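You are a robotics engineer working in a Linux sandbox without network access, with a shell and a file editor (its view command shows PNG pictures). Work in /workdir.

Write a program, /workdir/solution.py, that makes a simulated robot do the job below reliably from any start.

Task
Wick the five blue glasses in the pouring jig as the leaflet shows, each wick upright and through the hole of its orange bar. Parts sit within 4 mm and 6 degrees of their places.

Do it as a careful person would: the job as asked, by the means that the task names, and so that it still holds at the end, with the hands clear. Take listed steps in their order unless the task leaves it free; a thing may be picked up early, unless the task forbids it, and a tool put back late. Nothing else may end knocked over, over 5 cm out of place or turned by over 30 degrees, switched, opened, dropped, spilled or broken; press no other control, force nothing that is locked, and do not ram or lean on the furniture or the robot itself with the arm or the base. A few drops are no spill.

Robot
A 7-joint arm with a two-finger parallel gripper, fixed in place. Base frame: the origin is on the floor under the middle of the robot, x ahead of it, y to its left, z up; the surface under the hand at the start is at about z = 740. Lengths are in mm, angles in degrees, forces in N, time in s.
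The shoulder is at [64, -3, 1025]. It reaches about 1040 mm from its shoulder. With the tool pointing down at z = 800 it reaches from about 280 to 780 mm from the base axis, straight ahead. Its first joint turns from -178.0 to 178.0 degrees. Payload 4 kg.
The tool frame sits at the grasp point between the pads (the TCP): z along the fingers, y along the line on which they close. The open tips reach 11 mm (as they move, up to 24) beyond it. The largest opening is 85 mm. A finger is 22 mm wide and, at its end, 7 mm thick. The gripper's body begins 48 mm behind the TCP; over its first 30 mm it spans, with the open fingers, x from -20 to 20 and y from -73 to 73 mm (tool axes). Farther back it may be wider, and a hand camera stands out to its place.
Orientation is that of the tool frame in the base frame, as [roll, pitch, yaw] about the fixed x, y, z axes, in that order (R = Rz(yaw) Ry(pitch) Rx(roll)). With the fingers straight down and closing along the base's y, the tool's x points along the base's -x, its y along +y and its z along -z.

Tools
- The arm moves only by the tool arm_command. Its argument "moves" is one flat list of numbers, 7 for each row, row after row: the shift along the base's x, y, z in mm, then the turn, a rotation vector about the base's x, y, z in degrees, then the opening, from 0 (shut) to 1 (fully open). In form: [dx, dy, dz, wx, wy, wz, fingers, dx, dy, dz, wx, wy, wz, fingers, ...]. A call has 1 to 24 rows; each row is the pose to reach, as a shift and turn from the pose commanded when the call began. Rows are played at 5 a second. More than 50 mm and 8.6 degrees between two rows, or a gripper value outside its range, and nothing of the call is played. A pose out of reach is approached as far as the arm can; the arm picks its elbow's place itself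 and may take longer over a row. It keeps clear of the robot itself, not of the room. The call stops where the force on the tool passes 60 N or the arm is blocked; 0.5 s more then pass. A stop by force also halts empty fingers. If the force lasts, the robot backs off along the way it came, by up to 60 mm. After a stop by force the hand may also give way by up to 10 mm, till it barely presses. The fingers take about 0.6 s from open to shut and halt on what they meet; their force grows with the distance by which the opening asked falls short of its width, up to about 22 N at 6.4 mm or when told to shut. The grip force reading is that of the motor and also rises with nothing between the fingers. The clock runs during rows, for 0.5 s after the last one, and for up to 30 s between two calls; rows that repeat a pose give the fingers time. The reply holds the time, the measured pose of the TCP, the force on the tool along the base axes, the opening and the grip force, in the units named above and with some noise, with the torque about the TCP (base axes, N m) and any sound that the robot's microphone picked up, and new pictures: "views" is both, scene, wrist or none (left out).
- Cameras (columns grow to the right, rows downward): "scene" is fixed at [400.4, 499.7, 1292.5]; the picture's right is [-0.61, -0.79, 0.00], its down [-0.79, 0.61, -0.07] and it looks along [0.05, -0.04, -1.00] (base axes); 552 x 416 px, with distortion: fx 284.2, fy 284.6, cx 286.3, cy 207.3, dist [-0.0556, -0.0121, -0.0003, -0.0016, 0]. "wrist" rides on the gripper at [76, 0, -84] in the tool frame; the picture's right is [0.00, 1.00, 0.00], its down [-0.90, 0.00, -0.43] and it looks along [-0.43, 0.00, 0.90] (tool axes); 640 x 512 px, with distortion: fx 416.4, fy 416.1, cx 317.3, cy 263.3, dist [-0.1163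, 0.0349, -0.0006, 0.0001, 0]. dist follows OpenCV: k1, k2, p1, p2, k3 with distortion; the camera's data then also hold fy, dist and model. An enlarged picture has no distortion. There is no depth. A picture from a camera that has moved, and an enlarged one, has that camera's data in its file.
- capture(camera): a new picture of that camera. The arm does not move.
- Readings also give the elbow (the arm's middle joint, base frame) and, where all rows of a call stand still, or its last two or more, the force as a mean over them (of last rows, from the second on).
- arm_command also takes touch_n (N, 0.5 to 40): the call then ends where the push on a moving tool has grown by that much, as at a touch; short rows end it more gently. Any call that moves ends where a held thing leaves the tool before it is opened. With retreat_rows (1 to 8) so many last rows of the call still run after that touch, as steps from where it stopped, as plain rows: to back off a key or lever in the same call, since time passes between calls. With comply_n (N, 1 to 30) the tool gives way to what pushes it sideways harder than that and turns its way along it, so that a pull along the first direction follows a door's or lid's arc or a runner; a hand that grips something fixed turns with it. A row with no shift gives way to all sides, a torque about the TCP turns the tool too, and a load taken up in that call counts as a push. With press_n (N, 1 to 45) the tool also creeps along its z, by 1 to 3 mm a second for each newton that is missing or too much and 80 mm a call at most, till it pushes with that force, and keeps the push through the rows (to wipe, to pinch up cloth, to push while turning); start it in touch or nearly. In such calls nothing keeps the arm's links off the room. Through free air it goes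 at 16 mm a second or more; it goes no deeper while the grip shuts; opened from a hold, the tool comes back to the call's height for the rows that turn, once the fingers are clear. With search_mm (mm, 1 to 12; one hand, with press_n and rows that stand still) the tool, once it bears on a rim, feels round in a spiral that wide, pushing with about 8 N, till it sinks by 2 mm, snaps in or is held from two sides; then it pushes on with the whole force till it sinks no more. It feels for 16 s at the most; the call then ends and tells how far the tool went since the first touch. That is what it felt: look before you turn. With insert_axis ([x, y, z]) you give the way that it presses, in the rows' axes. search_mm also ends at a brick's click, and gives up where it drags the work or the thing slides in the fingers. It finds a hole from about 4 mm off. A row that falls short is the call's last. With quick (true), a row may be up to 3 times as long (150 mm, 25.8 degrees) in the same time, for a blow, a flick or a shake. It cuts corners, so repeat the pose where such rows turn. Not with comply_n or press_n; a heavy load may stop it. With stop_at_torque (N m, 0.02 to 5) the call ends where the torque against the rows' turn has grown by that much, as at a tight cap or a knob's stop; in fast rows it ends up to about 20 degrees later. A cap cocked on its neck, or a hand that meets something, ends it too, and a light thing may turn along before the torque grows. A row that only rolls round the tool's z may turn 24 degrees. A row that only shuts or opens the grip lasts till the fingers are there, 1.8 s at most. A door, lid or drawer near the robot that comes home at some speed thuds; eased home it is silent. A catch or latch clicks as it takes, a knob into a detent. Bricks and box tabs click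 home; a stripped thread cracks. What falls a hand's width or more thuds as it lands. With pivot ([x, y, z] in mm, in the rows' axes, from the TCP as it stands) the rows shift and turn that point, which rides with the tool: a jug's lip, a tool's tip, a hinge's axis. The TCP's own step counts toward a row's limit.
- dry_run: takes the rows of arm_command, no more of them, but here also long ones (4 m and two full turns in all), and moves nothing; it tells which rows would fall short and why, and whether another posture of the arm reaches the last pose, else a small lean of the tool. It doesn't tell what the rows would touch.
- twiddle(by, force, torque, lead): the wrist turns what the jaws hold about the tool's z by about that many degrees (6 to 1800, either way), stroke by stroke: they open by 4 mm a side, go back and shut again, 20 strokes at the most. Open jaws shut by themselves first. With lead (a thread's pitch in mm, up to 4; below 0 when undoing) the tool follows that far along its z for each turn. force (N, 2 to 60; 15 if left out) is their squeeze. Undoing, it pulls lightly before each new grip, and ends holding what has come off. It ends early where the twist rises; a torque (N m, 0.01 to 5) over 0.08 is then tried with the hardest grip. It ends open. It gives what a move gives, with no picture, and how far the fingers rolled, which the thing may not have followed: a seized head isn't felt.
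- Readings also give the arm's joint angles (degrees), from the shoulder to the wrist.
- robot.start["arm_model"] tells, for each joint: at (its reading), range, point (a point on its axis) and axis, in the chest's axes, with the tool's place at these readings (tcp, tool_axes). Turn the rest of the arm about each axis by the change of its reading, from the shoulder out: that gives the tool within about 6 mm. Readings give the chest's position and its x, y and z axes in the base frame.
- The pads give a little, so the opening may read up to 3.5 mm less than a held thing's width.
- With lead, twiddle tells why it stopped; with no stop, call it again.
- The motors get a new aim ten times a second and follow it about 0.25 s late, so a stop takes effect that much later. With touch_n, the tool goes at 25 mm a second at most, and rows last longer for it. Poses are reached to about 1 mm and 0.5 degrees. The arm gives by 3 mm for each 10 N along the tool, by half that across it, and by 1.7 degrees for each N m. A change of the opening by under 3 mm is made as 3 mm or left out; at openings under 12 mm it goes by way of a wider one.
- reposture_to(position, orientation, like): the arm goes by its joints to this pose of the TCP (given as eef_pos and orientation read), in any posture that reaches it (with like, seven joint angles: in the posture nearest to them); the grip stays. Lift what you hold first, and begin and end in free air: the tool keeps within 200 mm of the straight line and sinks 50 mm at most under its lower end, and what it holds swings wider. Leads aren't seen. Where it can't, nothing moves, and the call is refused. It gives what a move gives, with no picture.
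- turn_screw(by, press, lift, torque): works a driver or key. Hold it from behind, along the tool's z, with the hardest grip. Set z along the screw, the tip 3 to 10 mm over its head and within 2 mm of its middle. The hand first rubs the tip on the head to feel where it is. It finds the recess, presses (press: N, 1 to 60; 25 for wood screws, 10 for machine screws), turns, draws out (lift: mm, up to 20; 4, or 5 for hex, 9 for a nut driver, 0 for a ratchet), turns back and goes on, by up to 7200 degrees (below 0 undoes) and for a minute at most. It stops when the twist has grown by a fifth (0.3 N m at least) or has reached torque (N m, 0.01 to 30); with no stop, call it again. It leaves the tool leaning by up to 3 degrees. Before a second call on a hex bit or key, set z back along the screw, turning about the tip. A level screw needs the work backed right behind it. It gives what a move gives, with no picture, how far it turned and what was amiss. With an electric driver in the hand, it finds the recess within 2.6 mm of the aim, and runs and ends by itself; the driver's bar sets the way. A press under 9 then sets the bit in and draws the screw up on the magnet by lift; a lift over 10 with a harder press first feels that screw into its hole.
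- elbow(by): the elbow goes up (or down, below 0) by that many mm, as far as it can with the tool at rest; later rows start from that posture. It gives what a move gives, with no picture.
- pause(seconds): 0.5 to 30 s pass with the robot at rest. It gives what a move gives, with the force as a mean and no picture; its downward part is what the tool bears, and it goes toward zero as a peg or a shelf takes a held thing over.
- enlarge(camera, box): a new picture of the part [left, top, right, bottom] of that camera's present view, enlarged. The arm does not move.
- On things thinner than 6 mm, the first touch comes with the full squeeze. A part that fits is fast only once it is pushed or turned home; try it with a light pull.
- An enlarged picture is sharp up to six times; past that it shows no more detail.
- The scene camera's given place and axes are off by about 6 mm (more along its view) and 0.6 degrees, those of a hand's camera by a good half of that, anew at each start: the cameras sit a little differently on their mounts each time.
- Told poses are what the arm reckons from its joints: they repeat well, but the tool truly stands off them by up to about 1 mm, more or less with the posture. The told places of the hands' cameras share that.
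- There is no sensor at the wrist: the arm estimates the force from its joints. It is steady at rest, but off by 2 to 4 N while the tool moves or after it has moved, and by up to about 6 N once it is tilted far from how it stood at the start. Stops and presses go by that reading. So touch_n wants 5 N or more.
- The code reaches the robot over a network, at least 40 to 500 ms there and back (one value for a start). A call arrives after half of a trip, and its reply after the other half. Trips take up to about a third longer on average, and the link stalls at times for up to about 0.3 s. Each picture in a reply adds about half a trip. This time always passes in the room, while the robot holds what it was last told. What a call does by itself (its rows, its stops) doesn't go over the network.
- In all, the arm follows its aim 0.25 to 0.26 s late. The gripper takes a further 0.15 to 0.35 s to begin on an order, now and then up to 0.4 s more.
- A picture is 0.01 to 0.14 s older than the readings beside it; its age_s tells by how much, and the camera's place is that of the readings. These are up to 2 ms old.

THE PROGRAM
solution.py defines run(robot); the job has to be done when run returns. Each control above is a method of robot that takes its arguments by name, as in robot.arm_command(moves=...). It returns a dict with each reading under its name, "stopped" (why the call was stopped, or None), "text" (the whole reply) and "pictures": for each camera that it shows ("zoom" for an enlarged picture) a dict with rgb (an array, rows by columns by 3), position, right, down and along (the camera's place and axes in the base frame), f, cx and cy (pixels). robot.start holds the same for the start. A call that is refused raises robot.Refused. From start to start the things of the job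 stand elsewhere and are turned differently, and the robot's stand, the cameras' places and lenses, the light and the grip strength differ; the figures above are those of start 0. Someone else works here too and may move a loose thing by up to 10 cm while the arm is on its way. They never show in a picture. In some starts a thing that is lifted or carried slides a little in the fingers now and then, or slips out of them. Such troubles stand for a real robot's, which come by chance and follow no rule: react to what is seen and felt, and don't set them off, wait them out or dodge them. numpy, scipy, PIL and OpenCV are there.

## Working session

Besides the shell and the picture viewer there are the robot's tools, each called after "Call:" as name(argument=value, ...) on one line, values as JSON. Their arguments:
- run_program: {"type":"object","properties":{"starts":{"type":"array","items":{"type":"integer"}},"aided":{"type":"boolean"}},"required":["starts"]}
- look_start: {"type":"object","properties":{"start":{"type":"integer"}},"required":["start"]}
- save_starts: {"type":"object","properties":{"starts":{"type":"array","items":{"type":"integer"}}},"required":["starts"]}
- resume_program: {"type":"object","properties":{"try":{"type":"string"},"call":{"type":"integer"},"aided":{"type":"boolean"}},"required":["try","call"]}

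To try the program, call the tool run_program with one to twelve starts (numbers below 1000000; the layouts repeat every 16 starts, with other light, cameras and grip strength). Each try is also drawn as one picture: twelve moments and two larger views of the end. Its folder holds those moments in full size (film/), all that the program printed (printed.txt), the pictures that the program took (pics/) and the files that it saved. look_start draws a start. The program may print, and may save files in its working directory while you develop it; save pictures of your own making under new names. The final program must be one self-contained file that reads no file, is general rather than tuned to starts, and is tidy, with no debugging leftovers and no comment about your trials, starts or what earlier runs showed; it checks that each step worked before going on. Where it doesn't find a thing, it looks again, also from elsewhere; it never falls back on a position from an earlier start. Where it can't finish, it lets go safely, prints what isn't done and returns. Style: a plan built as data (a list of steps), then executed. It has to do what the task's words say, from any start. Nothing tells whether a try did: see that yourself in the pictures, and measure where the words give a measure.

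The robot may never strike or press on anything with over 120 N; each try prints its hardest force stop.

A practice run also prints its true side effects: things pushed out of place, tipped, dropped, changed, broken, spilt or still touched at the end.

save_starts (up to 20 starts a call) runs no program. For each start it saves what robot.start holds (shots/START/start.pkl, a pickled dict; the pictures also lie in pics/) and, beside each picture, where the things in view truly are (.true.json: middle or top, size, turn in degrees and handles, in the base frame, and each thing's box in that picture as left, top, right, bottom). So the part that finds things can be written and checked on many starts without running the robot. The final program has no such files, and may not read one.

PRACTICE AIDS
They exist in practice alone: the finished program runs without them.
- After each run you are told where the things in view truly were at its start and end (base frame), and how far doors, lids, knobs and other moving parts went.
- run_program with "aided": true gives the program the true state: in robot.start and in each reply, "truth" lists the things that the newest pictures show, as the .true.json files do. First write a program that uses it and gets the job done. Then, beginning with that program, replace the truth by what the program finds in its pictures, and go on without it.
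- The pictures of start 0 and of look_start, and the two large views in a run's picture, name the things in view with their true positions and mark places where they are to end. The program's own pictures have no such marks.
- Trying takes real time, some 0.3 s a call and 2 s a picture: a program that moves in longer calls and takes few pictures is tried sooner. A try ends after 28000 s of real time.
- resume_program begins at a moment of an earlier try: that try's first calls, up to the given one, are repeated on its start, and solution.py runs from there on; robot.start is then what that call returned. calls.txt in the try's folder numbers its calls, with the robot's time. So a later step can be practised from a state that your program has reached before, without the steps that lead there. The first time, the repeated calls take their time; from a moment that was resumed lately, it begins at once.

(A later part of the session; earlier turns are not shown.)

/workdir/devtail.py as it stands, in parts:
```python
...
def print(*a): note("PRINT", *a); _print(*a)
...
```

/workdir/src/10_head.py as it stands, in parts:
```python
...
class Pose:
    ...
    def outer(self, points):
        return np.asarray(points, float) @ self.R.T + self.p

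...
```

Call:
run_program(starts=[1000,1001,1002,1003,1004,1005,1006,1007,1008,1009,1010,1011])

```text
start 1000: the program ran to its end; ended at 763 s after 382 calls; force stops 0; side effects: none; picture: runs/022_start1000/film.png
truly, at the start (base frame, mm): blue flower glass middle [310.0, 372.0, 770.0], turned 134.0 degrees; long wick middle [694.0, 86.0, 794.0], turned -45.0 degrees; centring bar middle [429.0, 299.0, 747.0], turned -116.0 degrees; blue flower glass middle [379.0, 660.0, 770.0], turned -51.0 degrees; long wick middle [723.0, 116.0, 794.0], turned -45.0 degrees; centring bar middle [394.0, 416.0, 747.0], turned -72.0 degrees; blue flower glass middle [220.0, 546.0, 770.0], turned 24.0 degrees; long wick middle [753.0, 145.0, 794.0], turned -45.0 degrees; centring bar middle [470.0, 366.0, 747.0], turned 12.0 degrees; blue flower glass middle [344.0, 514.0, 770.0], turned 169.0 degrees; long wick middle [783.0, 175.0, 794.0], turned -45.0 degrees; centring bar middle [545.0, 268.0, 747.0], turned 6.0 degrees; blue flower glass middle [292.0, 616.0, 770.0], turned 167.0 degrees; long wick middle [812.0, 205.0, 794.0], turned -45.0 degrees; centring bar middle [914.0, 240.0, 747.0], turned 126.0 degrees; wicking leaflet middle [674.0, 443.0, 883.0], turned -45.0 degrees
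truly, at the end (base frame, mm): blue flower glass middle [669.0, 272.0, 776.0], turned 89.0 degrees; long wick middle [668.0, 272.0, 803.0], turned -19.0 degrees; centring bar middle [667.0, 272.0, 807.0], turned -45.0 degrees; blue flower glass middle [456.0, 484.0, 776.0], turned 0.0 degrees; long wick middle [616.0, 326.0, 803.0], turned 0.0 degrees; centring bar middle [563.0, 378.0, 807.0], turned -45.0 degrees; blue flower glass middle [562.0, 378.0, 776.0], turned -45.0 degrees; long wick middle [562.0, 378.0, 803.0], turned 33.0 degrees; centring bar middle [510.0, 431.0, 807.0], turned 135.0 degrees; blue flower glass middle [615.0, 326.0, 776.0], turned 135.0 degrees; long wick middle [510.0, 431.0, 803.0], turned -101.0 degrees; centring bar middle [615.0, 325.0, 807.0], turned -45.0 degrees; blue flower glass middle [510.0, 432.0, 776.0], turned 135.0 degrees; long wick middle [456.0, 484.0, 803.0], turned 38.0 degrees; centring bar middle [456.0, 485.0, 807.0], turned 135.0 degrees; wicking leaflet middle [674.0, 443.0, 883.0], turned -45.0 degrees
Done.

start 1001: the program ran to its end; ended at 673 s after 390 calls; force stops 0; side effects: none; picture: runs/022_start1001/film.png
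truly, at the start (base frame, mm): blue flower glass middle [313.0, 336.0, 770.0], turned -78.0 degrees; long wick middle [764.0, -56.0, 794.0], turned -45.0 degrees; centring bar middle [540.0, 559.0, 747.0], turned -116.0 degrees; blue flower glass middle [240.0, 391.0, 770.0], turned 84.0 degrees; long wick middle [794.0, -26.0, 794.0], turned -45.0 degrees; centring bar middle [485.0, 269.0, 747.0], turned -59.0 degrees; blue flower glass middle [489.0, 413.0, 770.0], turned 147.0 degrees; long wick middle [824.0, 4.0, 794.0], turned -45.0 degrees; centring bar middle [393.0, 254.0, 747.0], turned 143.0 degrees; blue flower glass middle [393.0, 442.0, 770.0], turned 61.0 degrees; long wick middle [853.0, 34.0, 794.0], turned -45.0 degrees; centring bar middle [518.0, 146.0, 747.0], turned -55.0 degrees; blue flower glass middle [431.0, 530.0, 770.0], turned 131.0 degrees; long wick middle [883.0, 63.0, 794.0], turned -45.0 degrees; centring bar middle [709.0, 18.0, 747.0], turned -33.0 degrees; wicking leaflet middle [755.0, 330.0, 883.0], turned -42.0 degrees
truly, at the end (base frame, mm): blue flower glass middle [739.0, 130.0, 776.0], turned 0.0 degrees; long wick middle [739.0, 131.0, 803.0], turned -72.0 degrees; centring bar middle [581.0, 289.0, 807.0], turned 135.0 degrees; blue flower glass middle [686.0, 183.0, 776.0], turned -90.0 degrees; long wick middle [686.0, 184.0, 803.0], turned -102.0 degrees; centring bar middle [527.0, 343.0, 807.0], turned 135.0 degrees; blue flower glass middle [633.0, 236.0, 776.0], turned 135.0 degrees; long wick middle [633.0, 237.0, 803.0], turned 21.0 degrees; centring bar middle [740.0, 131.0, 807.0], turned -45.0 degrees; blue flower glass middle [580.0, 289.0, 776.0], turned -90.0 degrees; long wick middle [580.0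, 290.0, 803.0], turned -111.0 degrees; centring bar middle [685.0, 184.0, 807.0], turned 135.0 degrees; blue flower glass middle [527.0, 343.0, 776.0], turned 135.0 degrees; long wick middle [527.0, 342.0, 803.0], turned -67.0 degrees; centring bar middle [633.0, 236.0, 807.0], turned -45.0 degrees; wicking leaflet middle [755.0, 330.0, 883.0], turned -42.0 degrees
Done.

start 1002: the program ran to its end; ended at 736 s after 398 calls; force stops 0; side effects: none; picture: runs/022_start1002/film.png
truly, at the start (base frame, mm): blue flower glass middle [404.0, 605.0, 770.0], turned 104.0 degrees; long wick middle [658.0, 50.0, 794.0], turned -45.0 degrees; centring bar middle [488.0, 252.0, 747.0], turned -174.0 degrees; blue flower glass middle [243.0, 434.0, 770.0], turned -59.0 degrees; long wick middle [688.0, 80.0, 794.0], turned -45.0 degrees; centring bar middle [323.0, 332.0, 747.0], turned 45.0 degrees; blue flower glass middle [403.0, 353.0, 770.0], turned -176.0 degrees; long wick middle [718.0, 110.0, 794.0], turned -45.0 degrees; centring bar middle [619.0, 136.0, 747.0], turned -111.0 degrees; blue flower glass middle [282.0, 574.0, 770.0], turned 69.0 degrees; long wick middle [747.0, 140.0, 794.0], turned -45.0 degrees; centring bar middle [710.0, 200.0, 749.0], turned -127.0 degrees; blue flower glass middle [355.0, 509.0, 770.0], turned -10.0 degrees; long wick middle [777.0, 169.0, 794.0], turned -45.0 degrees; centring bar middle [631.0, 7.0, 747.0], turned 68.0 degrees; matchbox middle [-14.0, 566.0, 758.0], turned -45.0 degrees
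truly, at the end (base frame, mm): blue flower glass middle [421.0, 449.0, 776.0], turned 45.0 degrees; long wick middle [633.0, 237.0, 803.0], turned -180.0 degrees; centring bar middle [474.0, 397.0, 807.0], turned 135.0 degrees; blue flower glass middle [580.0, 290.0, 776.0], turned 136.0 degrees; long wick middle [579.0, 289.0, 803.0], turned 30.0 degrees; centring bar middle [633.0, 237.0, 807.0], turned 135.0 degrees; blue flower glass middle [633.0, 236.0, 776.0], turned 135.0 degrees; long wick middle [527.0, 343.0, 803.0], turned -78.0 degrees; centring bar middle [579.0, 290.0, 807.0], turned 135.0 degrees; blue flower glass middle [473.0, 394.0, 776.0], turned -135.0 degrees; long wick middle [474.0, 396.0, 803.0], turned 63.0 degrees; centring bar middle [420.0, 449.0, 807.0], turned 135.0 degrees; blue flower glass middle [527.0, 343.0, 776.0], turned 0.0 degrees; long wick middle [421.0, 449.0, 803.0], turned 112.0 degrees; centring bar middle [526.0, 343.0, 807.0], turned -45.0 degrees; wicking leaflet middle [637.0, 453.0, 883.0], turned -45.0 degrees
Done.

start 1003: the program ran to its end; ended at 788 s after 377 calls; force stops 0; side effects: none; picture: runs/022_start1003/film.png
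truly, at the start (base frame, mm): blue flower glass middle [196.0, 528.0, 770.0], turned 28.0 degrees; long wick middle [658.0, 50.0, 794.0], turned -45.0 degrees; centring bar middle [353.0, 269.0, 747.0], turned -44.0 degrees; blue flower glass middle [333.0, 454.0, 770.0], turned -92.0 degrees; long wick middle [688.0, 80.0, 794.0], turned -45.0 degrees; centring bar middle [227.0, 438.0, 747.0], turned 79.0 degrees; blue flower glass middle [441.0, 333.0, 770.0], turned -127.0 degrees; long wick middle [718.0, 110.0, 794.0], turned -45.0 degrees; centring bar middle [533.0, 106.0, 747.0], turned 38.0 degrees; blue flower glass middle [442.0, 645.0, 770.0], turned 138.0 degrees; long wick middle [747.0, 139.0, 794.0], turned -45.0 degrees; centring bar middle [480.0, 258.0, 747.0], turned -81.0 degrees; blue flower glass middle [303.0, 667.0, 770.0], turned -123.0 degrees; long wick middle [777.0, 169.0, 794.0], turned -45.0 degrees; centring bar middle [783.0, 73.0, 747.0], turned 145.0 degrees; wicking leaflet middle [643.0, 407.0, 883.0], turned -47.0 degrees
truly, at the end (base frame, mm): blue flower glass middle [526.0, 344.0, 776.0], turned 45.0 degrees; long wick middle [633.0, 237.0, 803.0], turned -104.0 degrees; centring bar middle [580.0, 290.0, 807.0], turned 135.0 degrees; blue flower glass middle [579.0, 291.0, 776.0], turned -180.0 degrees; long wick middle [580.0, 290.0, 803.0], turned -150.0 degrees; centring bar middle [526.0, 344.0, 807.0], turned 135.0 degrees; blue flower glass middle [632.0, 237.0, 776.0], turned 90.0 degrees; long wick middle [526.0, 344.0, 803.0], turned 26.0 degrees; centring bar middle [633.0, 238.0, 807.0], turned 135.0 degrees; blue flower glass middle [421.0, 449.0, 776.0], turned 90.0 degrees; long wick middle [474.0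, 395.0, 803.0], turned 64.0 degrees; centring bar middle [420.0, 449.0, 807.0], turned 135.0 degrees; blue flower glass middle [474.0, 395.0, 776.0], turned 90.0 degrees; long wick middle [420.0, 448.0, 803.0], turned 33.0 degrees; centring bar middle [474.0, 396.0, 807.0], turned 135.0 degrees; wicking leaflet middle [643.0, 407.0, 883.0], turned -47.0 degrees
Done.

start 1004: the program ran to its end; ended at 637 s after 369 calls; force stops 0; side effects: none; picture: runs/022_start1004/film.png
truly, at the start (base frame, mm): blue flower glass middle [334.0, 620.0, 770.0], turned 153.0 degrees; long wick middle [658.0, 121.0, 794.0], turned -45.0 degrees; centring bar middle [521.0, 263.0, 747.0], turned 73.0 degrees; blue flower glass middle [174.0, 494.0, 770.0], turned -101.0 degrees; long wick middle [688.0, 151.0, 794.0], turned -45.0 degrees; centring bar middle [404.0, 385.0, 747.0], turned -15.0 degrees; blue flower glass middle [275.0, 680.0, 770.0], turned -118.0 degrees; long wick middle [718.0, 181.0, 794.0], turned -45.0 degrees; centring bar middle [435.0, 307.0, 747.0], turned -70.0 degrees; blue flower glass middle [324.0, 458.0, 770.0], turned 97.0 degrees; long wick middle [747.0, 210.0, 794.0], turned -45.0 degrees; centring bar middle [579.0, 169.0, 747.0], turned 147.0 degrees; blue flower glass middle [398.0, 702.0, 770.0], turned -112.0 degrees; long wick middle [777.0, 240.0, 794.0], turned -45.0 degrees; centring bar middle [685.0, 39.0, 747.0], turned -62.0 degrees; matchbox middle [-14.0, 636.0, 758.0], turned -45.0 degrees
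truly, at the end (base frame, mm): blue flower glass middle [527.0, 414.0, 776.0], turned -1.0 degrees; long wick middle [632.0, 308.0, 803.0], turned 75.0 degrees; centring bar middle [525.0, 414.0, 807.0], turned -45.0 degrees; blue flower glass middle [580.0, 362.0, 776.0], turned -90.0 degrees; long wick middle [579.0, 361.0, 803.0], turned -165.0 degrees; centring bar middle [421.0, 520.0, 807.0], turned 135.0 degrees; blue flower glass middle [472.0, 467.0, 776.0], turned 136.0 degrees; long wick middle [526.0, 414.0, 803.0], turned 33.0 degrees; centring bar middle [633.0, 308.0, 807.0], turned -45.0 degrees; blue flower glass middle [633.0, 308.0, 776.0], turned 45.0 degrees; long wick middle [473.0, 467.0, 803.0], turned -105.0 degrees; centring bar middle [580.0, 362.0, 807.0], turned 135.0 degrees; blue flower glass middle [420.0, 520.0, 776.0], turned 180.0 degrees; long wick middle [421.0, 520.0, 803.0], turned 36.0 degrees; centring bar middle [474.0, 467.0, 807.0], turned -45.0 degrees; wicking leaflet middle [632.0, 504.0, 883.0], turned -50.0 degrees
Done.

start 1005: the program ran to its end; ended at 901 s after 518 calls; force stops 0; side effects: none; picture: runs/022_start1005/film.png
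truly, at the start (base frame, mm): blue flower glass middle [291.0, 452.0, 770.0], turned 23.0 degrees; long wick middle [729.0, 50.0, 794.0], turned -45.0 degrees; centring bar middle [421.0, 500.0, 747.0], turned 138.0 degrees; blue flower glass middle [472.0, 243.0, 770.0], turned 24.0 degrees; long wick middle [759.0, 80.0, 794.0], turned -45.0 degrees; centring bar middle [355.0, 379.0, 747.0], turned 146.0 degrees; blue flower glass middle [234.0, 534.0, 770.0], turned -99.0 degrees; long wick middle [788.0, 110.0, 794.0], turned -45.0 degrees; centring bar middle [639.0, 75.0, 747.0], turned -90.0 degrees; blue flower glass middle [415.0, 588.0, 770.0], turned 38.0 degrees; long wick middle [818.0, 140.0, 794.0], turned -45.0 degrees; centring bar middle [448.0, 334.0, 747.0], turned -51.0 degrees; blue flower glass middle [452.0, 706.0, 770.0], turned 10.0 degrees; long wick middle [848.0, 169.0, 794.0], turned -45.0 degrees; centring bar middle [631.0, 199.0, 747.0], turned -66.0 degrees; matchbox middle [56.0, 566.0, 758.0], turned -45.0 degrees
truly, at the end (base frame, mm): blue flower glass middle [650.0, 290.0, 776.0], turned 45.0 degrees; long wick middle [703.0, 237.0, 803.0], turned -45.0 degrees; centring bar middle [650.0, 290.0, 807.0], turned 135.0 degrees; blue flower glass middle [702.0, 236.0, 776.0], turned -135.0 degrees; long wick middle [651.0, 290.0, 803.0], turned -87.0 degrees; centring bar middle [490.0, 449.0, 807.0], turned -45.0 degrees; blue flower glass middle [596.0, 343.0, 776.0], turned 45.0 degrees; long wick middle [597.0, 343.0, 803.0], turned -72.0 degrees; centring bar middle [597.0, 343.0, 807.0], turned 135.0 degrees; blue flower glass middle [544.0, 396.0, 776.0], turned 44.0 degrees; long wick middle [544.0, 396.0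, 803.0], turned -104.0 degrees; centring bar middle [704.0, 237.0, 807.0], turned -45.0 degrees; blue flower glass middle [490.0, 448.0, 776.0], turned -46.0 degrees; long wick middle [491.0, 450.0, 803.0], turned 93.0 degrees; centring bar middle [544.0, 395.0, 807.0], turned 135.0 degrees; wicking leaflet middle [711.0, 433.0, 883.0], turned -42.0 degrees
bar at seat 5: stopped in row 5: the held thing left the tool; the commanded pose is now the measured one
Done.

start 1006: the program ran to its end; ended at 718 s after 405 calls; force stops 0; side effects: none; picture: runs/022_start1006/film.png
truly, at the start (base frame, mm): blue flower glass middle [334.0, 569.0, 770.0], turned -3.0 degrees; long wick middle [694.0, 15.0, 794.0], turned -45.0 degrees; centring bar middle [462.0, 609.0, 747.0], turned -120.0 degrees; blue flower glass middle [267.0, 405.0, 770.0], turned 114.0 degrees; long wick middle [723.0, 45.0, 794.0], turned -45.0 degrees; centring bar middle [365.0, 491.0, 747.0], turned 143.0 degrees; blue flower glass middle [379.0, 270.0, 770.0], turned 152.0 degrees; long wick middle [753.0, 75.0, 794.0], turned -45.0 degrees; centring bar middle [473.0, 250.0, 747.0], turned -6.0 degrees; blue flower glass middle [195.0, 528.0, 770.0], turned -1.0 degrees; long wick middle [783.0, 104.0, 794.0], turned -45.0 degrees; centring bar middle [550.0, 178.0, 747.0], turned 122.0 degrees; blue flower glass middle [379.0, 384.0, 770.0], turned -53.0 degrees; long wick middle [812.0, 134.0, 794.0], turned -45.0 degrees; centring bar middle [576.0, 105.0, 747.0], turned 124.0 degrees; matchbox middle [21.0, 530.0, 758.0], turned -45.0 degrees
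truly, at the end (base frame, mm): blue flower glass middle [456.0, 415.0, 776.0], turned 0.0 degrees; long wick middle [669.0, 201.0, 803.0], turned -134.0 degrees; centring bar middle [509.0, 361.0, 807.0], turned -45.0 degrees; blue flower glass middle [562.0, 308.0, 776.0], turned -45.0 degrees; long wick middle [615.0, 255.0, 803.0], turned 59.0 degrees; centring bar middle [615.0, 255.0, 807.0], turned -45.0 degrees; blue flower glass middle [668.0, 203.0, 776.0], turned 90.0 degrees; long wick middle [562.0, 308.0, 803.0], turned 30.0 degrees; centring bar middle [563.0, 308.0, 807.0], turned 135.0 degrees; blue flower glass middle [509.0, 361.0, 776.0], turned 0.0 degrees; long wick middle [508.0, 361.0, 803.0], turned -117.0 degrees; centring bar middle [457.0, 414.0, 807.0], turned 135.0 degrees; blue flower glass middle [615.0, 254.0, 776.0], turned 135.0 degrees; long wick middle [457.0, 413.0, 803.0], turned 39.0 degrees; centring bar middle [668.0, 202.0, 807.0], turned 135.0 degrees; wicking leaflet middle [654.0, 403.0, 883.0], turned -45.0 degrees
glass at seat 4: the glass is not as it was seen
Done.

start 1007: the program ran to its end; ended at 660 s after 362 calls; force stops 0; side effects: none; picture: runs/022_start1007/film.png
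truly, at the start (base frame, mm): blue flower glass middle [259.0, 361.0, 770.0], turned 131.0 degrees; long wick middle [729.0, -20.0, 794.0], turned -45.0 degrees; centring bar middle [342.0, 475.0, 747.0], turned 149.0 degrees; blue flower glass middle [284.0, 547.0, 770.0], turned 16.0 degrees; centring bar middle [430.0, 226.0, 747.0], turned -35.0 degrees; blue flower glass middle [557.0, 231.0, 770.0], turned -85.0 degrees; centring bar middle [579.0, 139.0, 747.0], turned 126.0 degrees; blue flower glass middle [386.0, 387.0, 770.0], turned -48.0 degrees; long wick middle [818.0, 69.0, 794.0], turned -45.0 degrees; centring bar middle [673.0, 41.0, 747.0], turned 93.0 degrees; blue flower glass middle [425.0, 528.0, 770.0], turned -45.0 degrees; long wick middle [848.0, 99.0, 794.0], turned -45.0 degrees; centring bar middle [405.0, 291.0, 747.0], turned 141.0 degrees; wicking leaflet middle [669.0, 377.0, 883.0], turned -44.0 degrees
truly, at the end (base frame, mm): blue flower glass middle [597.0, 272.0, 776.0], turned 90.0 degrees; long wick middle [703.0, 166.0, 803.0], turned -44.0 degrees; centring bar middle [598.0, 272.0, 807.0], turned 135.0 degrees; blue flower glass middle [491.0, 379.0, 776.0], turned -45.0 degrees; long wick middle [650.0, 220.0, 803.0], turned -117.0 degrees; centring bar middle [703.0, 166.0, 807.0], turned 135.0 degrees; blue flower glass middle [704.0, 167.0, 776.0], turned -135.0 degrees; long wick middle [598.0, 273.0, 803.0], turned -116.0 degrees; centring bar middle [491.0, 378.0, 807.0], turned 135.0 degrees; blue flower glass middle [651.0, 219.0, 776.0], turned -91.0 degrees; long wick middle [544.0, 325.0, 803.0], turned 22.0 degrees; centring bar middle [544.0, 325.0, 807.0], turned 135.0 degrees; blue flower glass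 middle [544.0, 325.0, 776.0], turned 135.0 degrees; long wick middle [491.0, 379.0, 803.0], turned 49.0 degrees; centring bar middle [650.0, 220.0, 807.0], turned 135.0 degrees; wicking leaflet middle [669.0, 377.0, 883.0], turned -44.0 degrees
Done.

start 1008: the program ran to its end; ended at 684 s after 369 calls; force stops 0; side effects: none; picture: runs/022_start1008/film.png
truly, at the start (base frame, mm): blue flower glass middle [264.0, 460.0, 770.0], turned -159.0 degrees; long wick middle [623.0, 86.0, 794.0], turned -45.0 degrees; centring bar middle [329.0, 612.0, 747.0], turned 145.0 degrees; blue flower glass middle [146.0, 546.0, 770.0], turned -148.0 degrees; long wick middle [653.0, 115.0, 794.0], turned -45.0 degrees; centring bar middle [284.0, 366.0, 747.0], turned 162.0 degrees; blue flower glass middle [224.0, 705.0, 770.0], turned -52.0 degrees; long wick middle [682.0, 145.0, 794.0], turned -45.0 degrees; centring bar middle [526.0, 166.0, 747.0], turned 113.0 degrees; blue flower glass middle [220.0, 592.0, 770.0], turned 70.0 degrees; long wick middle [712.0, 175.0, 794.0], turned -45.0 degrees; centring bar middle [461.0, 319.0, 747.0], turned 29.0 degrees; blue flower glass middle [370.0, 716.0, 770.0], turned 20.0 degrees; long wick middle [742.0, 204.0, 794.0], turned -45.0 degrees; centring bar middle [744.0, 89.0, 747.0], turned 85.0 degrees; wicking leaflet middle [597.0, 468.0, 883.0], turned -51.0 degrees
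truly, at the end (base frame, mm): blue flower glass middle [598.0, 272.0, 776.0], turned 135.0 degrees; long wick middle [598.0, 272.0, 803.0], turned -18.0 degrees; centring bar middle [492.0, 378.0, 807.0], turned 135.0 degrees; blue flower glass middle [492.0, 379.0, 776.0], turned -136.0 degrees; long wick middle [545.0, 325.0, 803.0], turned -179.0 degrees; centring bar middle [544.0, 324.0, 807.0], turned 135.0 degrees; blue flower glass middle [439.0, 431.0, 776.0], turned 180.0 degrees; long wick middle [491.0, 379.0, 803.0], turned -149.0 degrees; centring bar middle [597.0, 271.0, 807.0], turned 135.0 degrees; blue flower glass middle [545.0, 325.0, 776.0], turned -135.0 degrees; long wick middle [439.0, 431.0, 803.0], turned 72.0 degrees; centring bar middle [385.0, 485.0, 807.0], turned -45.0 degrees; blue flower glass middle [384.0, 484.0, 776.0], turned -90.0 degrees; long wick middle [386.0, 485.0, 803.0], turned -74.0 degrees; centring bar middle [439.0, 430.0, 807.0], turned -45.0 degrees; wicking leaflet middle [597.0, 468.0, 883.0], turned -51.0 degrees
Done.

start 1009: the program ran to its end; ended at 767 s after 393 calls; force stops 0; side effects: none; picture: runs/022_start1009/film.png
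truly, at the start (base frame, mm): blue flower glass middle [284.0, 291.0, 770.0], turned -30.0 degrees; long wick middle [729.0, -91.0, 794.0], turned -45.0 degrees; centring bar middle [284.0, 397.0, 747.0], turned -133.0 degrees; blue flower glass middle [361.0, 351.0, 770.0], turned 37.0 degrees; long wick middle [759.0, -61.0, 794.0], turned -45.0 degrees; centring bar middle [468.0, 509.0, 747.0], turned -77.0 degrees; blue flower glass middle [466.0, 234.0, 770.0], turned 124.0 degrees; long wick middle [788.0, -32.0, 794.0], turned -45.0 degrees; centring bar middle [448.0, 133.0, 747.0], turned -56.0 degrees; blue flower glass middle [422.0, 401.0, 770.0], turned 49.0 degrees; long wick middle [818.0, -2.0, 794.0], turned -45.0 degrees; centring bar middle [583.0, 95.0, 747.0], turned 23.0 degrees; blue flower glass middle [332.0, 448.0, 770.0], turned -11.0 degrees; long wick middle [848.0, 28.0, 794.0], turned -45.0 degrees; centring bar middle [663.0, 30.0, 747.0], turned 46.0 degrees; wicking leaflet middle [707.0, 285.0, 883.0], turned -52.0 degrees
truly, at the end (base frame, mm): blue flower glass middle [651.0, 149.0, 776.0], turned -45.0 degrees; long wick middle [704.0, 97.0, 803.0], turned -12.0 degrees; centring bar middle [598.0, 202.0, 807.0], turned 135.0 degrees; blue flower glass middle [544.0, 254.0, 776.0], turned -180.0 degrees; long wick middle [650.0, 149.0, 803.0], turned -150.0 degrees; centring bar middle [650.0, 149.0, 807.0], turned -45.0 degrees; blue flower glass middle [704.0, 95.0, 776.0], turned -45.0 degrees; long wick middle [598.0, 202.0, 803.0], turned -128.0 degrees; centring bar middle [704.0, 97.0, 807.0], turned 135.0 degrees; blue flower glass middle [492.0, 308.0, 776.0], turned -135.0 degrees; long wick middle [544.0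, 255.0, 803.0], turned -128.0 degrees; centring bar middle [491.0, 307.0, 807.0], turned 135.0 degrees; blue flower glass middle [597.0, 202.0, 776.0], turned -45.0 degrees; long wick middle [491.0, 307.0, 803.0], turned 53.0 degrees; centring bar middle [545.0, 254.0, 807.0], turned 135.0 degrees; wicking leaflet middle [707.0, 285.0, 883.0], turned -52.0 degrees
glass at seat 5: the glass is not as it was seen
Done.

start 1010: the program ran to its end; ended at 824 s after 444 calls; force stops 0; side effects: none; picture: runs/022_start1010/film.png
truly, at the start (base frame, mm): blue flower glass middle [289.0, 524.0, 770.0], turned -12.0 degrees; long wick middle [623.0, 86.0, 794.0], turned -45.0 degrees; centring bar middle [283.0, 421.0, 747.0], turned 44.0 degrees; blue flower glass middle [312.0, 752.0, 770.0], turned 178.0 degrees; long wick middle [653.0, 116.0, 794.0], turned -45.0 degrees; centring bar middle [437.0, 287.0, 747.0], turned 173.0 degrees; blue flower glass middle [339.0, 653.0, 770.0], turned 5.0 degrees; long wick middle [682.0, 145.0, 794.0], turned -45.0 degrees; centring bar middle [518.0, 181.0, 747.0], turned -20.0 degrees; blue flower glass middle [243.0, 688.0, 770.0], turned -103.0 degrees; long wick middle [712.0, 175.0, 794.0], turned -45.0 degrees; centring bar middle [558.0, 45.0, 747.0], turned -125.0 degrees; blue flower glass middle [168.0, 505.0, 770.0], turned 60.0 degrees; long wick middle [742.0, 205.0, 794.0], turned -45.0 degrees; centring bar middle [724.0, 258.0, 747.0], turned 121.0 degrees; wicking leaflet middle [594.0, 493.0, 883.0], turned -47.0 degrees
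truly, at the end (base frame, mm): blue flower glass middle [597.0, 272.0, 776.0], turned -45.0 degrees; long wick middle [597.0, 272.0, 803.0], turned 60.0 degrees; centring bar middle [544.0, 326.0, 807.0], turned -45.0 degrees; blue flower glass middle [386.0, 485.0, 776.0], turned 45.0 degrees; long wick middle [544.0, 325.0, 803.0], turned -46.0 degrees; centring bar middle [438.0, 431.0, 807.0], turned 135.0 degrees; blue flower glass middle [491.0, 378.0, 776.0], turned 135.0 degrees; long wick middle [491.0, 379.0, 803.0], turned -105.0 degrees; centring bar middle [597.0, 272.0, 807.0], turned -45.0 degrees; blue flower glass middle [440.0, 432.0, 776.0], turned 135.0 degrees; long wick middle [438.0, 431.0, 803.0], turned 75.0 degrees; centring bar middle [492.0, 378.0, 807.0], turned 135.0 degrees; blue flower glass middle [544.0, 325.0, 776.0], turned 45.0 degrees; long wick middle [386.0, 485.0, 803.0], turned 155.0 degrees; centring bar middle [385.0, 484.0, 807.0], turned -45.0 degrees; wicking leaflet middle [594.0, 493.0, 883.0], turned -47.0 degrees
wick at seat 1: stopped in row 19: the held thing left the tool; the commanded pose is now the measured one
Done.

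start 1011: the program ran to its end; ended at 696 s after 407 calls; force stops 0; side effects: none; picture: runs/022_start1011/film.png
truly, at the start (base frame, mm): blue flower glass middle [532.0, 108.0, 770.0], turned -117.0 degrees; long wick middle [729.0, -20.0, 794.0], turned -45.0 degrees; centring bar middle [316.0, 492.0, 747.0], turned 18.0 degrees; blue flower glass middle [205.0, 485.0, 770.0], turned -133.0 degrees; long wick middle [759.0, 9.0, 794.0], turned -45.0 degrees; centring bar middle [654.0, 23.0, 747.0], turned 156.0 degrees; blue flower glass middle [395.0, 605.0, 770.0], turned -165.0 degrees; long wick middle [788.0, 39.0, 794.0], turned -45.0 degrees; centring bar middle [482.0, 248.0, 747.0], turned 9.0 degrees; blue flower glass middle [352.0, 287.0, 770.0], turned -25.0 degrees; long wick middle [818.0, 69.0, 794.0], turned -45.0 degrees; centring bar middle [835.0, 189.0, 747.0], turned 159.0 degrees; blue flower glass middle [412.0, 364.0, 770.0], turned 8.0 degrees; long wick middle [848.0, 99.0, 794.0], turned -45.0 degrees; centring bar middle [724.0, 101.0, 747.0], turned -80.0 degrees; wicking leaflet middle [671.0, 411.0, 883.0], turned -48.0 degrees
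truly, at the end (base frame, mm): blue flower glass middle [703.0, 167.0, 776.0], turned -90.0 degrees; long wick middle [704.0, 166.0, 803.0], turned -45.0 degrees; centring bar middle [704.0, 166.0, 807.0], turned 135.0 degrees; blue flower glass middle [545.0, 326.0, 776.0], turned -135.0 degrees; long wick middle [650.0, 220.0, 803.0], turned 18.0 degrees; centring bar middle [598.0, 272.0, 807.0], turned -45.0 degrees; blue flower glass middle [491.0, 378.0, 776.0], turned 45.0 degrees; long wick middle [597.0, 273.0, 803.0], turned -132.0 degrees; centring bar middle [650.0, 220.0, 807.0], turned 135.0 degrees; blue flower glass middle [650.0, 219.0, 776.0], turned 45.0 degrees; long wick middle [544.0, 325.0, 803.0], turned 39.0 degrees; centring bar middle [491.0, 378.0, 807.0], turned 135.0 degrees; blue flower glass middle [598.0, 272.0, 776.0], turned 135.0 degrees; long wick middle [492.0, 379.0, 803.0], turned 34.0 degrees; centring bar middle [545.0, 326.0, 807.0], turned -45.0 degrees; wicking leaflet middle [671.0, 411.0, 883.0], turned -48.0 degrees
Done.
```

View /workdir/runs/022_start1005/film.png

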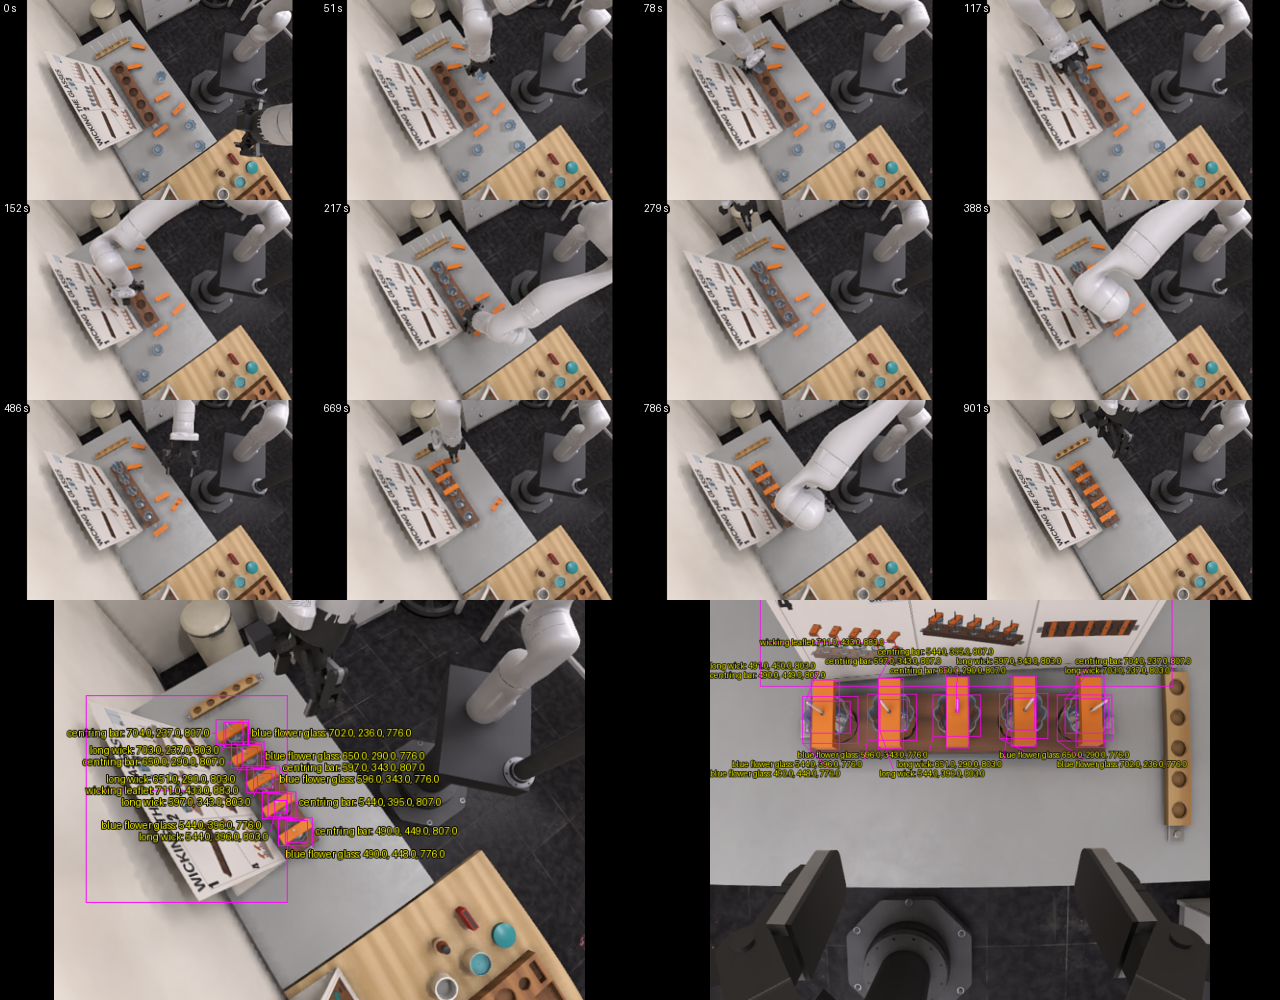

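```bash
cd /workdir && ls runs/022_start1005 runs/022_start1005/film; ls runs/022_start1005/pics | tail -5; cat fin.py | head -40; cat runs/022_start1005/printed.txt
```

```text
runs/022_start1005:
calls.txt
film
film.png
pics
printed.txt
solution.py

runs/022_start1005/film:
00_0s.png
01_51s.png
02_78s.png
03_117s.png
04_152s.png
05_217s.png
06_279s.png
07_388s.png
08_486s.png
09_669s.png
10_786s.png
11_901s.png
564_zoom.png
566_wrist.json
566_wrist.png
567_zoom.json
567_zoom.png
"""judge runs from the last true places that the logged pictures showed"""
import sys,glob,json,numpy as np,os
print([os.path.basename(f) for f in glob.glob(glob.glob(f'/workdir/runs/{sys.argv[1]}*')[0]+'/*')])
bar at seat 5: stopped in row 5: the held thing left the tool; the commanded pose is now the measured one
Done.
```

```bash
cd /workdir && cat > final_check.py <<'E'
import glob,sys,numpy as np
from PIL import Image,ImageDraw
runs=sorted(glob.glob(f'/workdir/runs/{sys.argv[1]}_start*'))
for half in (0,1):
    sheet=Image.new('RGB',(5*280,6*224))
    for r,d in enumerate(runs[6*half:6*half+6]):
        z=sorted(glob.glob(d+'/pics/*_zoom.png'),key=lambda f:int(f.split('/')[-1].split('_')[0]))[-5:]
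        for c,f in enumerate(z):
            im=Image.open(f).convert('RGB').resize((280,224),Image.LANCZOS); ImageDraw.Draw(im).text((3,3),d[-4:]+' '+f.split('/')[-1][:3],fill='yellow')
            sheet.paste(im,(c*280,r*224))
    sheet.save(f'/workdir/pics/end_{sys.argv[1]}_{half}.png')
E
python final_check.py 022
python - <<'E'
import numpy as np
# true end places as reported: glass xy+yaw, wick xy, bar xy+yaw
D={
1000:([(669,272,89),(456,484,0),(562,378,-45),(615,326,135),(510,432,135)],[(668,272),(616,326),(562,378),(510,431),(456,484)],[(667,272,-45),(563,378,-45),(510,431,135),(615,325,-45),(456,485,135)]),
1001:([(739,130,0),(686,183,-90),(633,236,135),(580,289,-90),(527,343,135)],[(739,131),(686,184),(633,237),(580,290),(527,342)],[(581,289,135),(527,343,135),(740,131,-45),(685,184,135),(633,236,-45)]),
1002:([(421,449,45),(580,290,136),(633,236,135),(473,394,-135),(527,343,0)],[(633,237),(579,289),(527,343),(474,396),(421,449)],[(474,397,135),(633,237,135),(579,290,135),(420,449,135),(526,343,-45)]),
1003:([(526,344,45),(579,291,-180),(632,237,90),(421,449,90),(474,395,90)],[(633,237),(580,290),(526,344),(474,395),(420,448)],[(580,290,135),(526,344,135),(633,238,135),(420,449,135),(474,396,135)]),
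1004:([(527,414,-1),(580,362,-90),(472,467,136),(633,308,45),(420,520,180)],[(632,308),(579,361),(526,414),(473,467),(421,520)],[(525,414,-45),(421,520,135),(633,308,-45),(580,362,135),(474,467,-45)]),
1005:([(650,290,45),(702,236,-135),(596,343,45),(544,396,44),(490,448,-46)],[(703,237),(651,290),(597,343),(544,396),(491,450)],[(650,290,135),(490,449,-45),(597,343,135),(704,237,-45),(544,395,135)]),
1006:([(456,415,0),(562,308,-45),(668,203,90),(509,361,0),(615,254,135)],[(669,201),(615,255),(562,308),(508,361),(457,413)],[(509,361,-45),(615,255,-45),(563,308,135),(457,414,135),(668,202,135)]),
1007:([(597,272,90),(491,379,-45),(704,167,-135),(651,219,-91),(544,325,135)],[(703,166),(650,220),(598,273),(544,325),(491,379)],[(598,272,135),(703,166,135),(491,378,135),(544,325,135),(650,220,135)]),
1008:([(598,272,135),(492,379,-136),(439,431,180),(545,325,-135),(384,484,-90)],[(598,272),(545,325),(491,379),(439,431),(386,485)],[(492,378,135),(544,324,135),(597,271,135),(385,485,-45),(439,430,-45)]),
1009:([(651,149,-45),(544,254,-180),(704,95,-45),(492,308,-135),(597,202,-45)],[(704,97),(650,149),(598,202),(544,255),(491,307)],[(598,202,135),(650,149,-45),(704,97,135),(491,307,135),(545,254,135)]),
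1010:([(597,272,-45),(386,485,45),(491,378,135),(440,432,135),(544,325,45)],[(597,272),(544,325),(491,379),(438,431),(386,485)],[(544,326,-45),(438,431,135),(597,272,-45),(492,378,135),(385,484,-45)]),
1011:([(703,167,-90),(545,326,-135),(491,378,45),(650,219,45),(598,272,135)],[(704,166),(650,220),(597,273),(544,325),(492,379)],[(704,166,135),(598,272,-45),(650,220,135),(491,378,135),(545,326,-45)]),
}
d=np.array([1,-1])/2**.5; n=np.array([1,1])/2**.5
for s,(g,w,b) in D.items():
    g,w,b=[np.array(sorted(x),float) for x in (g,w,b)]
    c=np.r_[g[:,:2],w,b[:,:2]].mean(0)
    u,v=np.round(np.array([c@d,c@n])/5)*5   # the jig stands on a 5 mm raster in its own axes
    seats=u*d+v*n+np.outer(np.arange(-150,151,75),d)
    e=[np.linalg.norm(x[:,:2]-seats,axis=1).max() for x in (g,w,b)]
    print(s,'jig off raster %.1f'%np.linalg.norm(c-u*d-v*n),'worst glass/wick/bar mm',np.round(e,1),'wick-to-bar %.1f'%np.linalg.norm(w-b[:,:2],axis=1).max(),
          'deg',np.abs((g[:,2]+22.5)%45-22.5).max(),np.abs((b[:,2]+45+90)%180-90).max())
E
```

```text
1000 jig off raster 0.2 worst glass/wick/bar mm [1.1 1.1 1.2] wick-to-bar 1.4 deg 1.0 0.0
1001 jig off raster 0.4 worst glass/wick/bar mm [0.9 1.  1.5] wick-to-bar 1.4 deg 0.0 0.0
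1002 jig off raster 0.2 worst glass/wick/bar mm [2.1 1.2 1. ] wick-to-bar 1.0 deg 1.0 0.0
1003 jig off raster 0.3 worst glass/wick/bar mm [1.4 1.3 1.3] wick-to-bar 1.0 deg 0.0 0.0
1004 jig off raster 0.6 worst glass/wick/bar mm [1.8 1.  1.8] wick-to-bar 1.4 deg 1.0 0.0
1005 jig off raster 0.6 worst glass/wick/bar mm [1.8 1.1 1.4] wick-to-bar 1.4 deg 1.0 0.0
1006 jig off raster 0.3 worst glass/wick/bar mm [1.5 1.2 1. ] wick-to-bar 1.4 deg 0.0 0.0
1007 jig off raster 0.3 worst glass/wick/bar mm [0.9 1.  1. ] wick-to-bar 1.0 deg 1.0 0.0
1008 jig off raster 0.3 worst glass/wick/bar mm [1.4 0.9 1.5] wick-to-bar 1.4 deg 1.0 0.0
1009 jig off raster 0.3 worst glass/wick/bar mm [0.7 1.6 1.6] wick-to-bar 1.4 deg 0.0 0.0
1010 jig off raster 0.1 worst glass/wick/bar mm [1.7 0.9 0.9] wick-to-bar 1.4 deg 0.0 0.0
1011 jig off raster 0.2 worst glass/wick/bar mm [1. 1. 1.] wick-to-bar 1.4 deg 0.0 0.0
```

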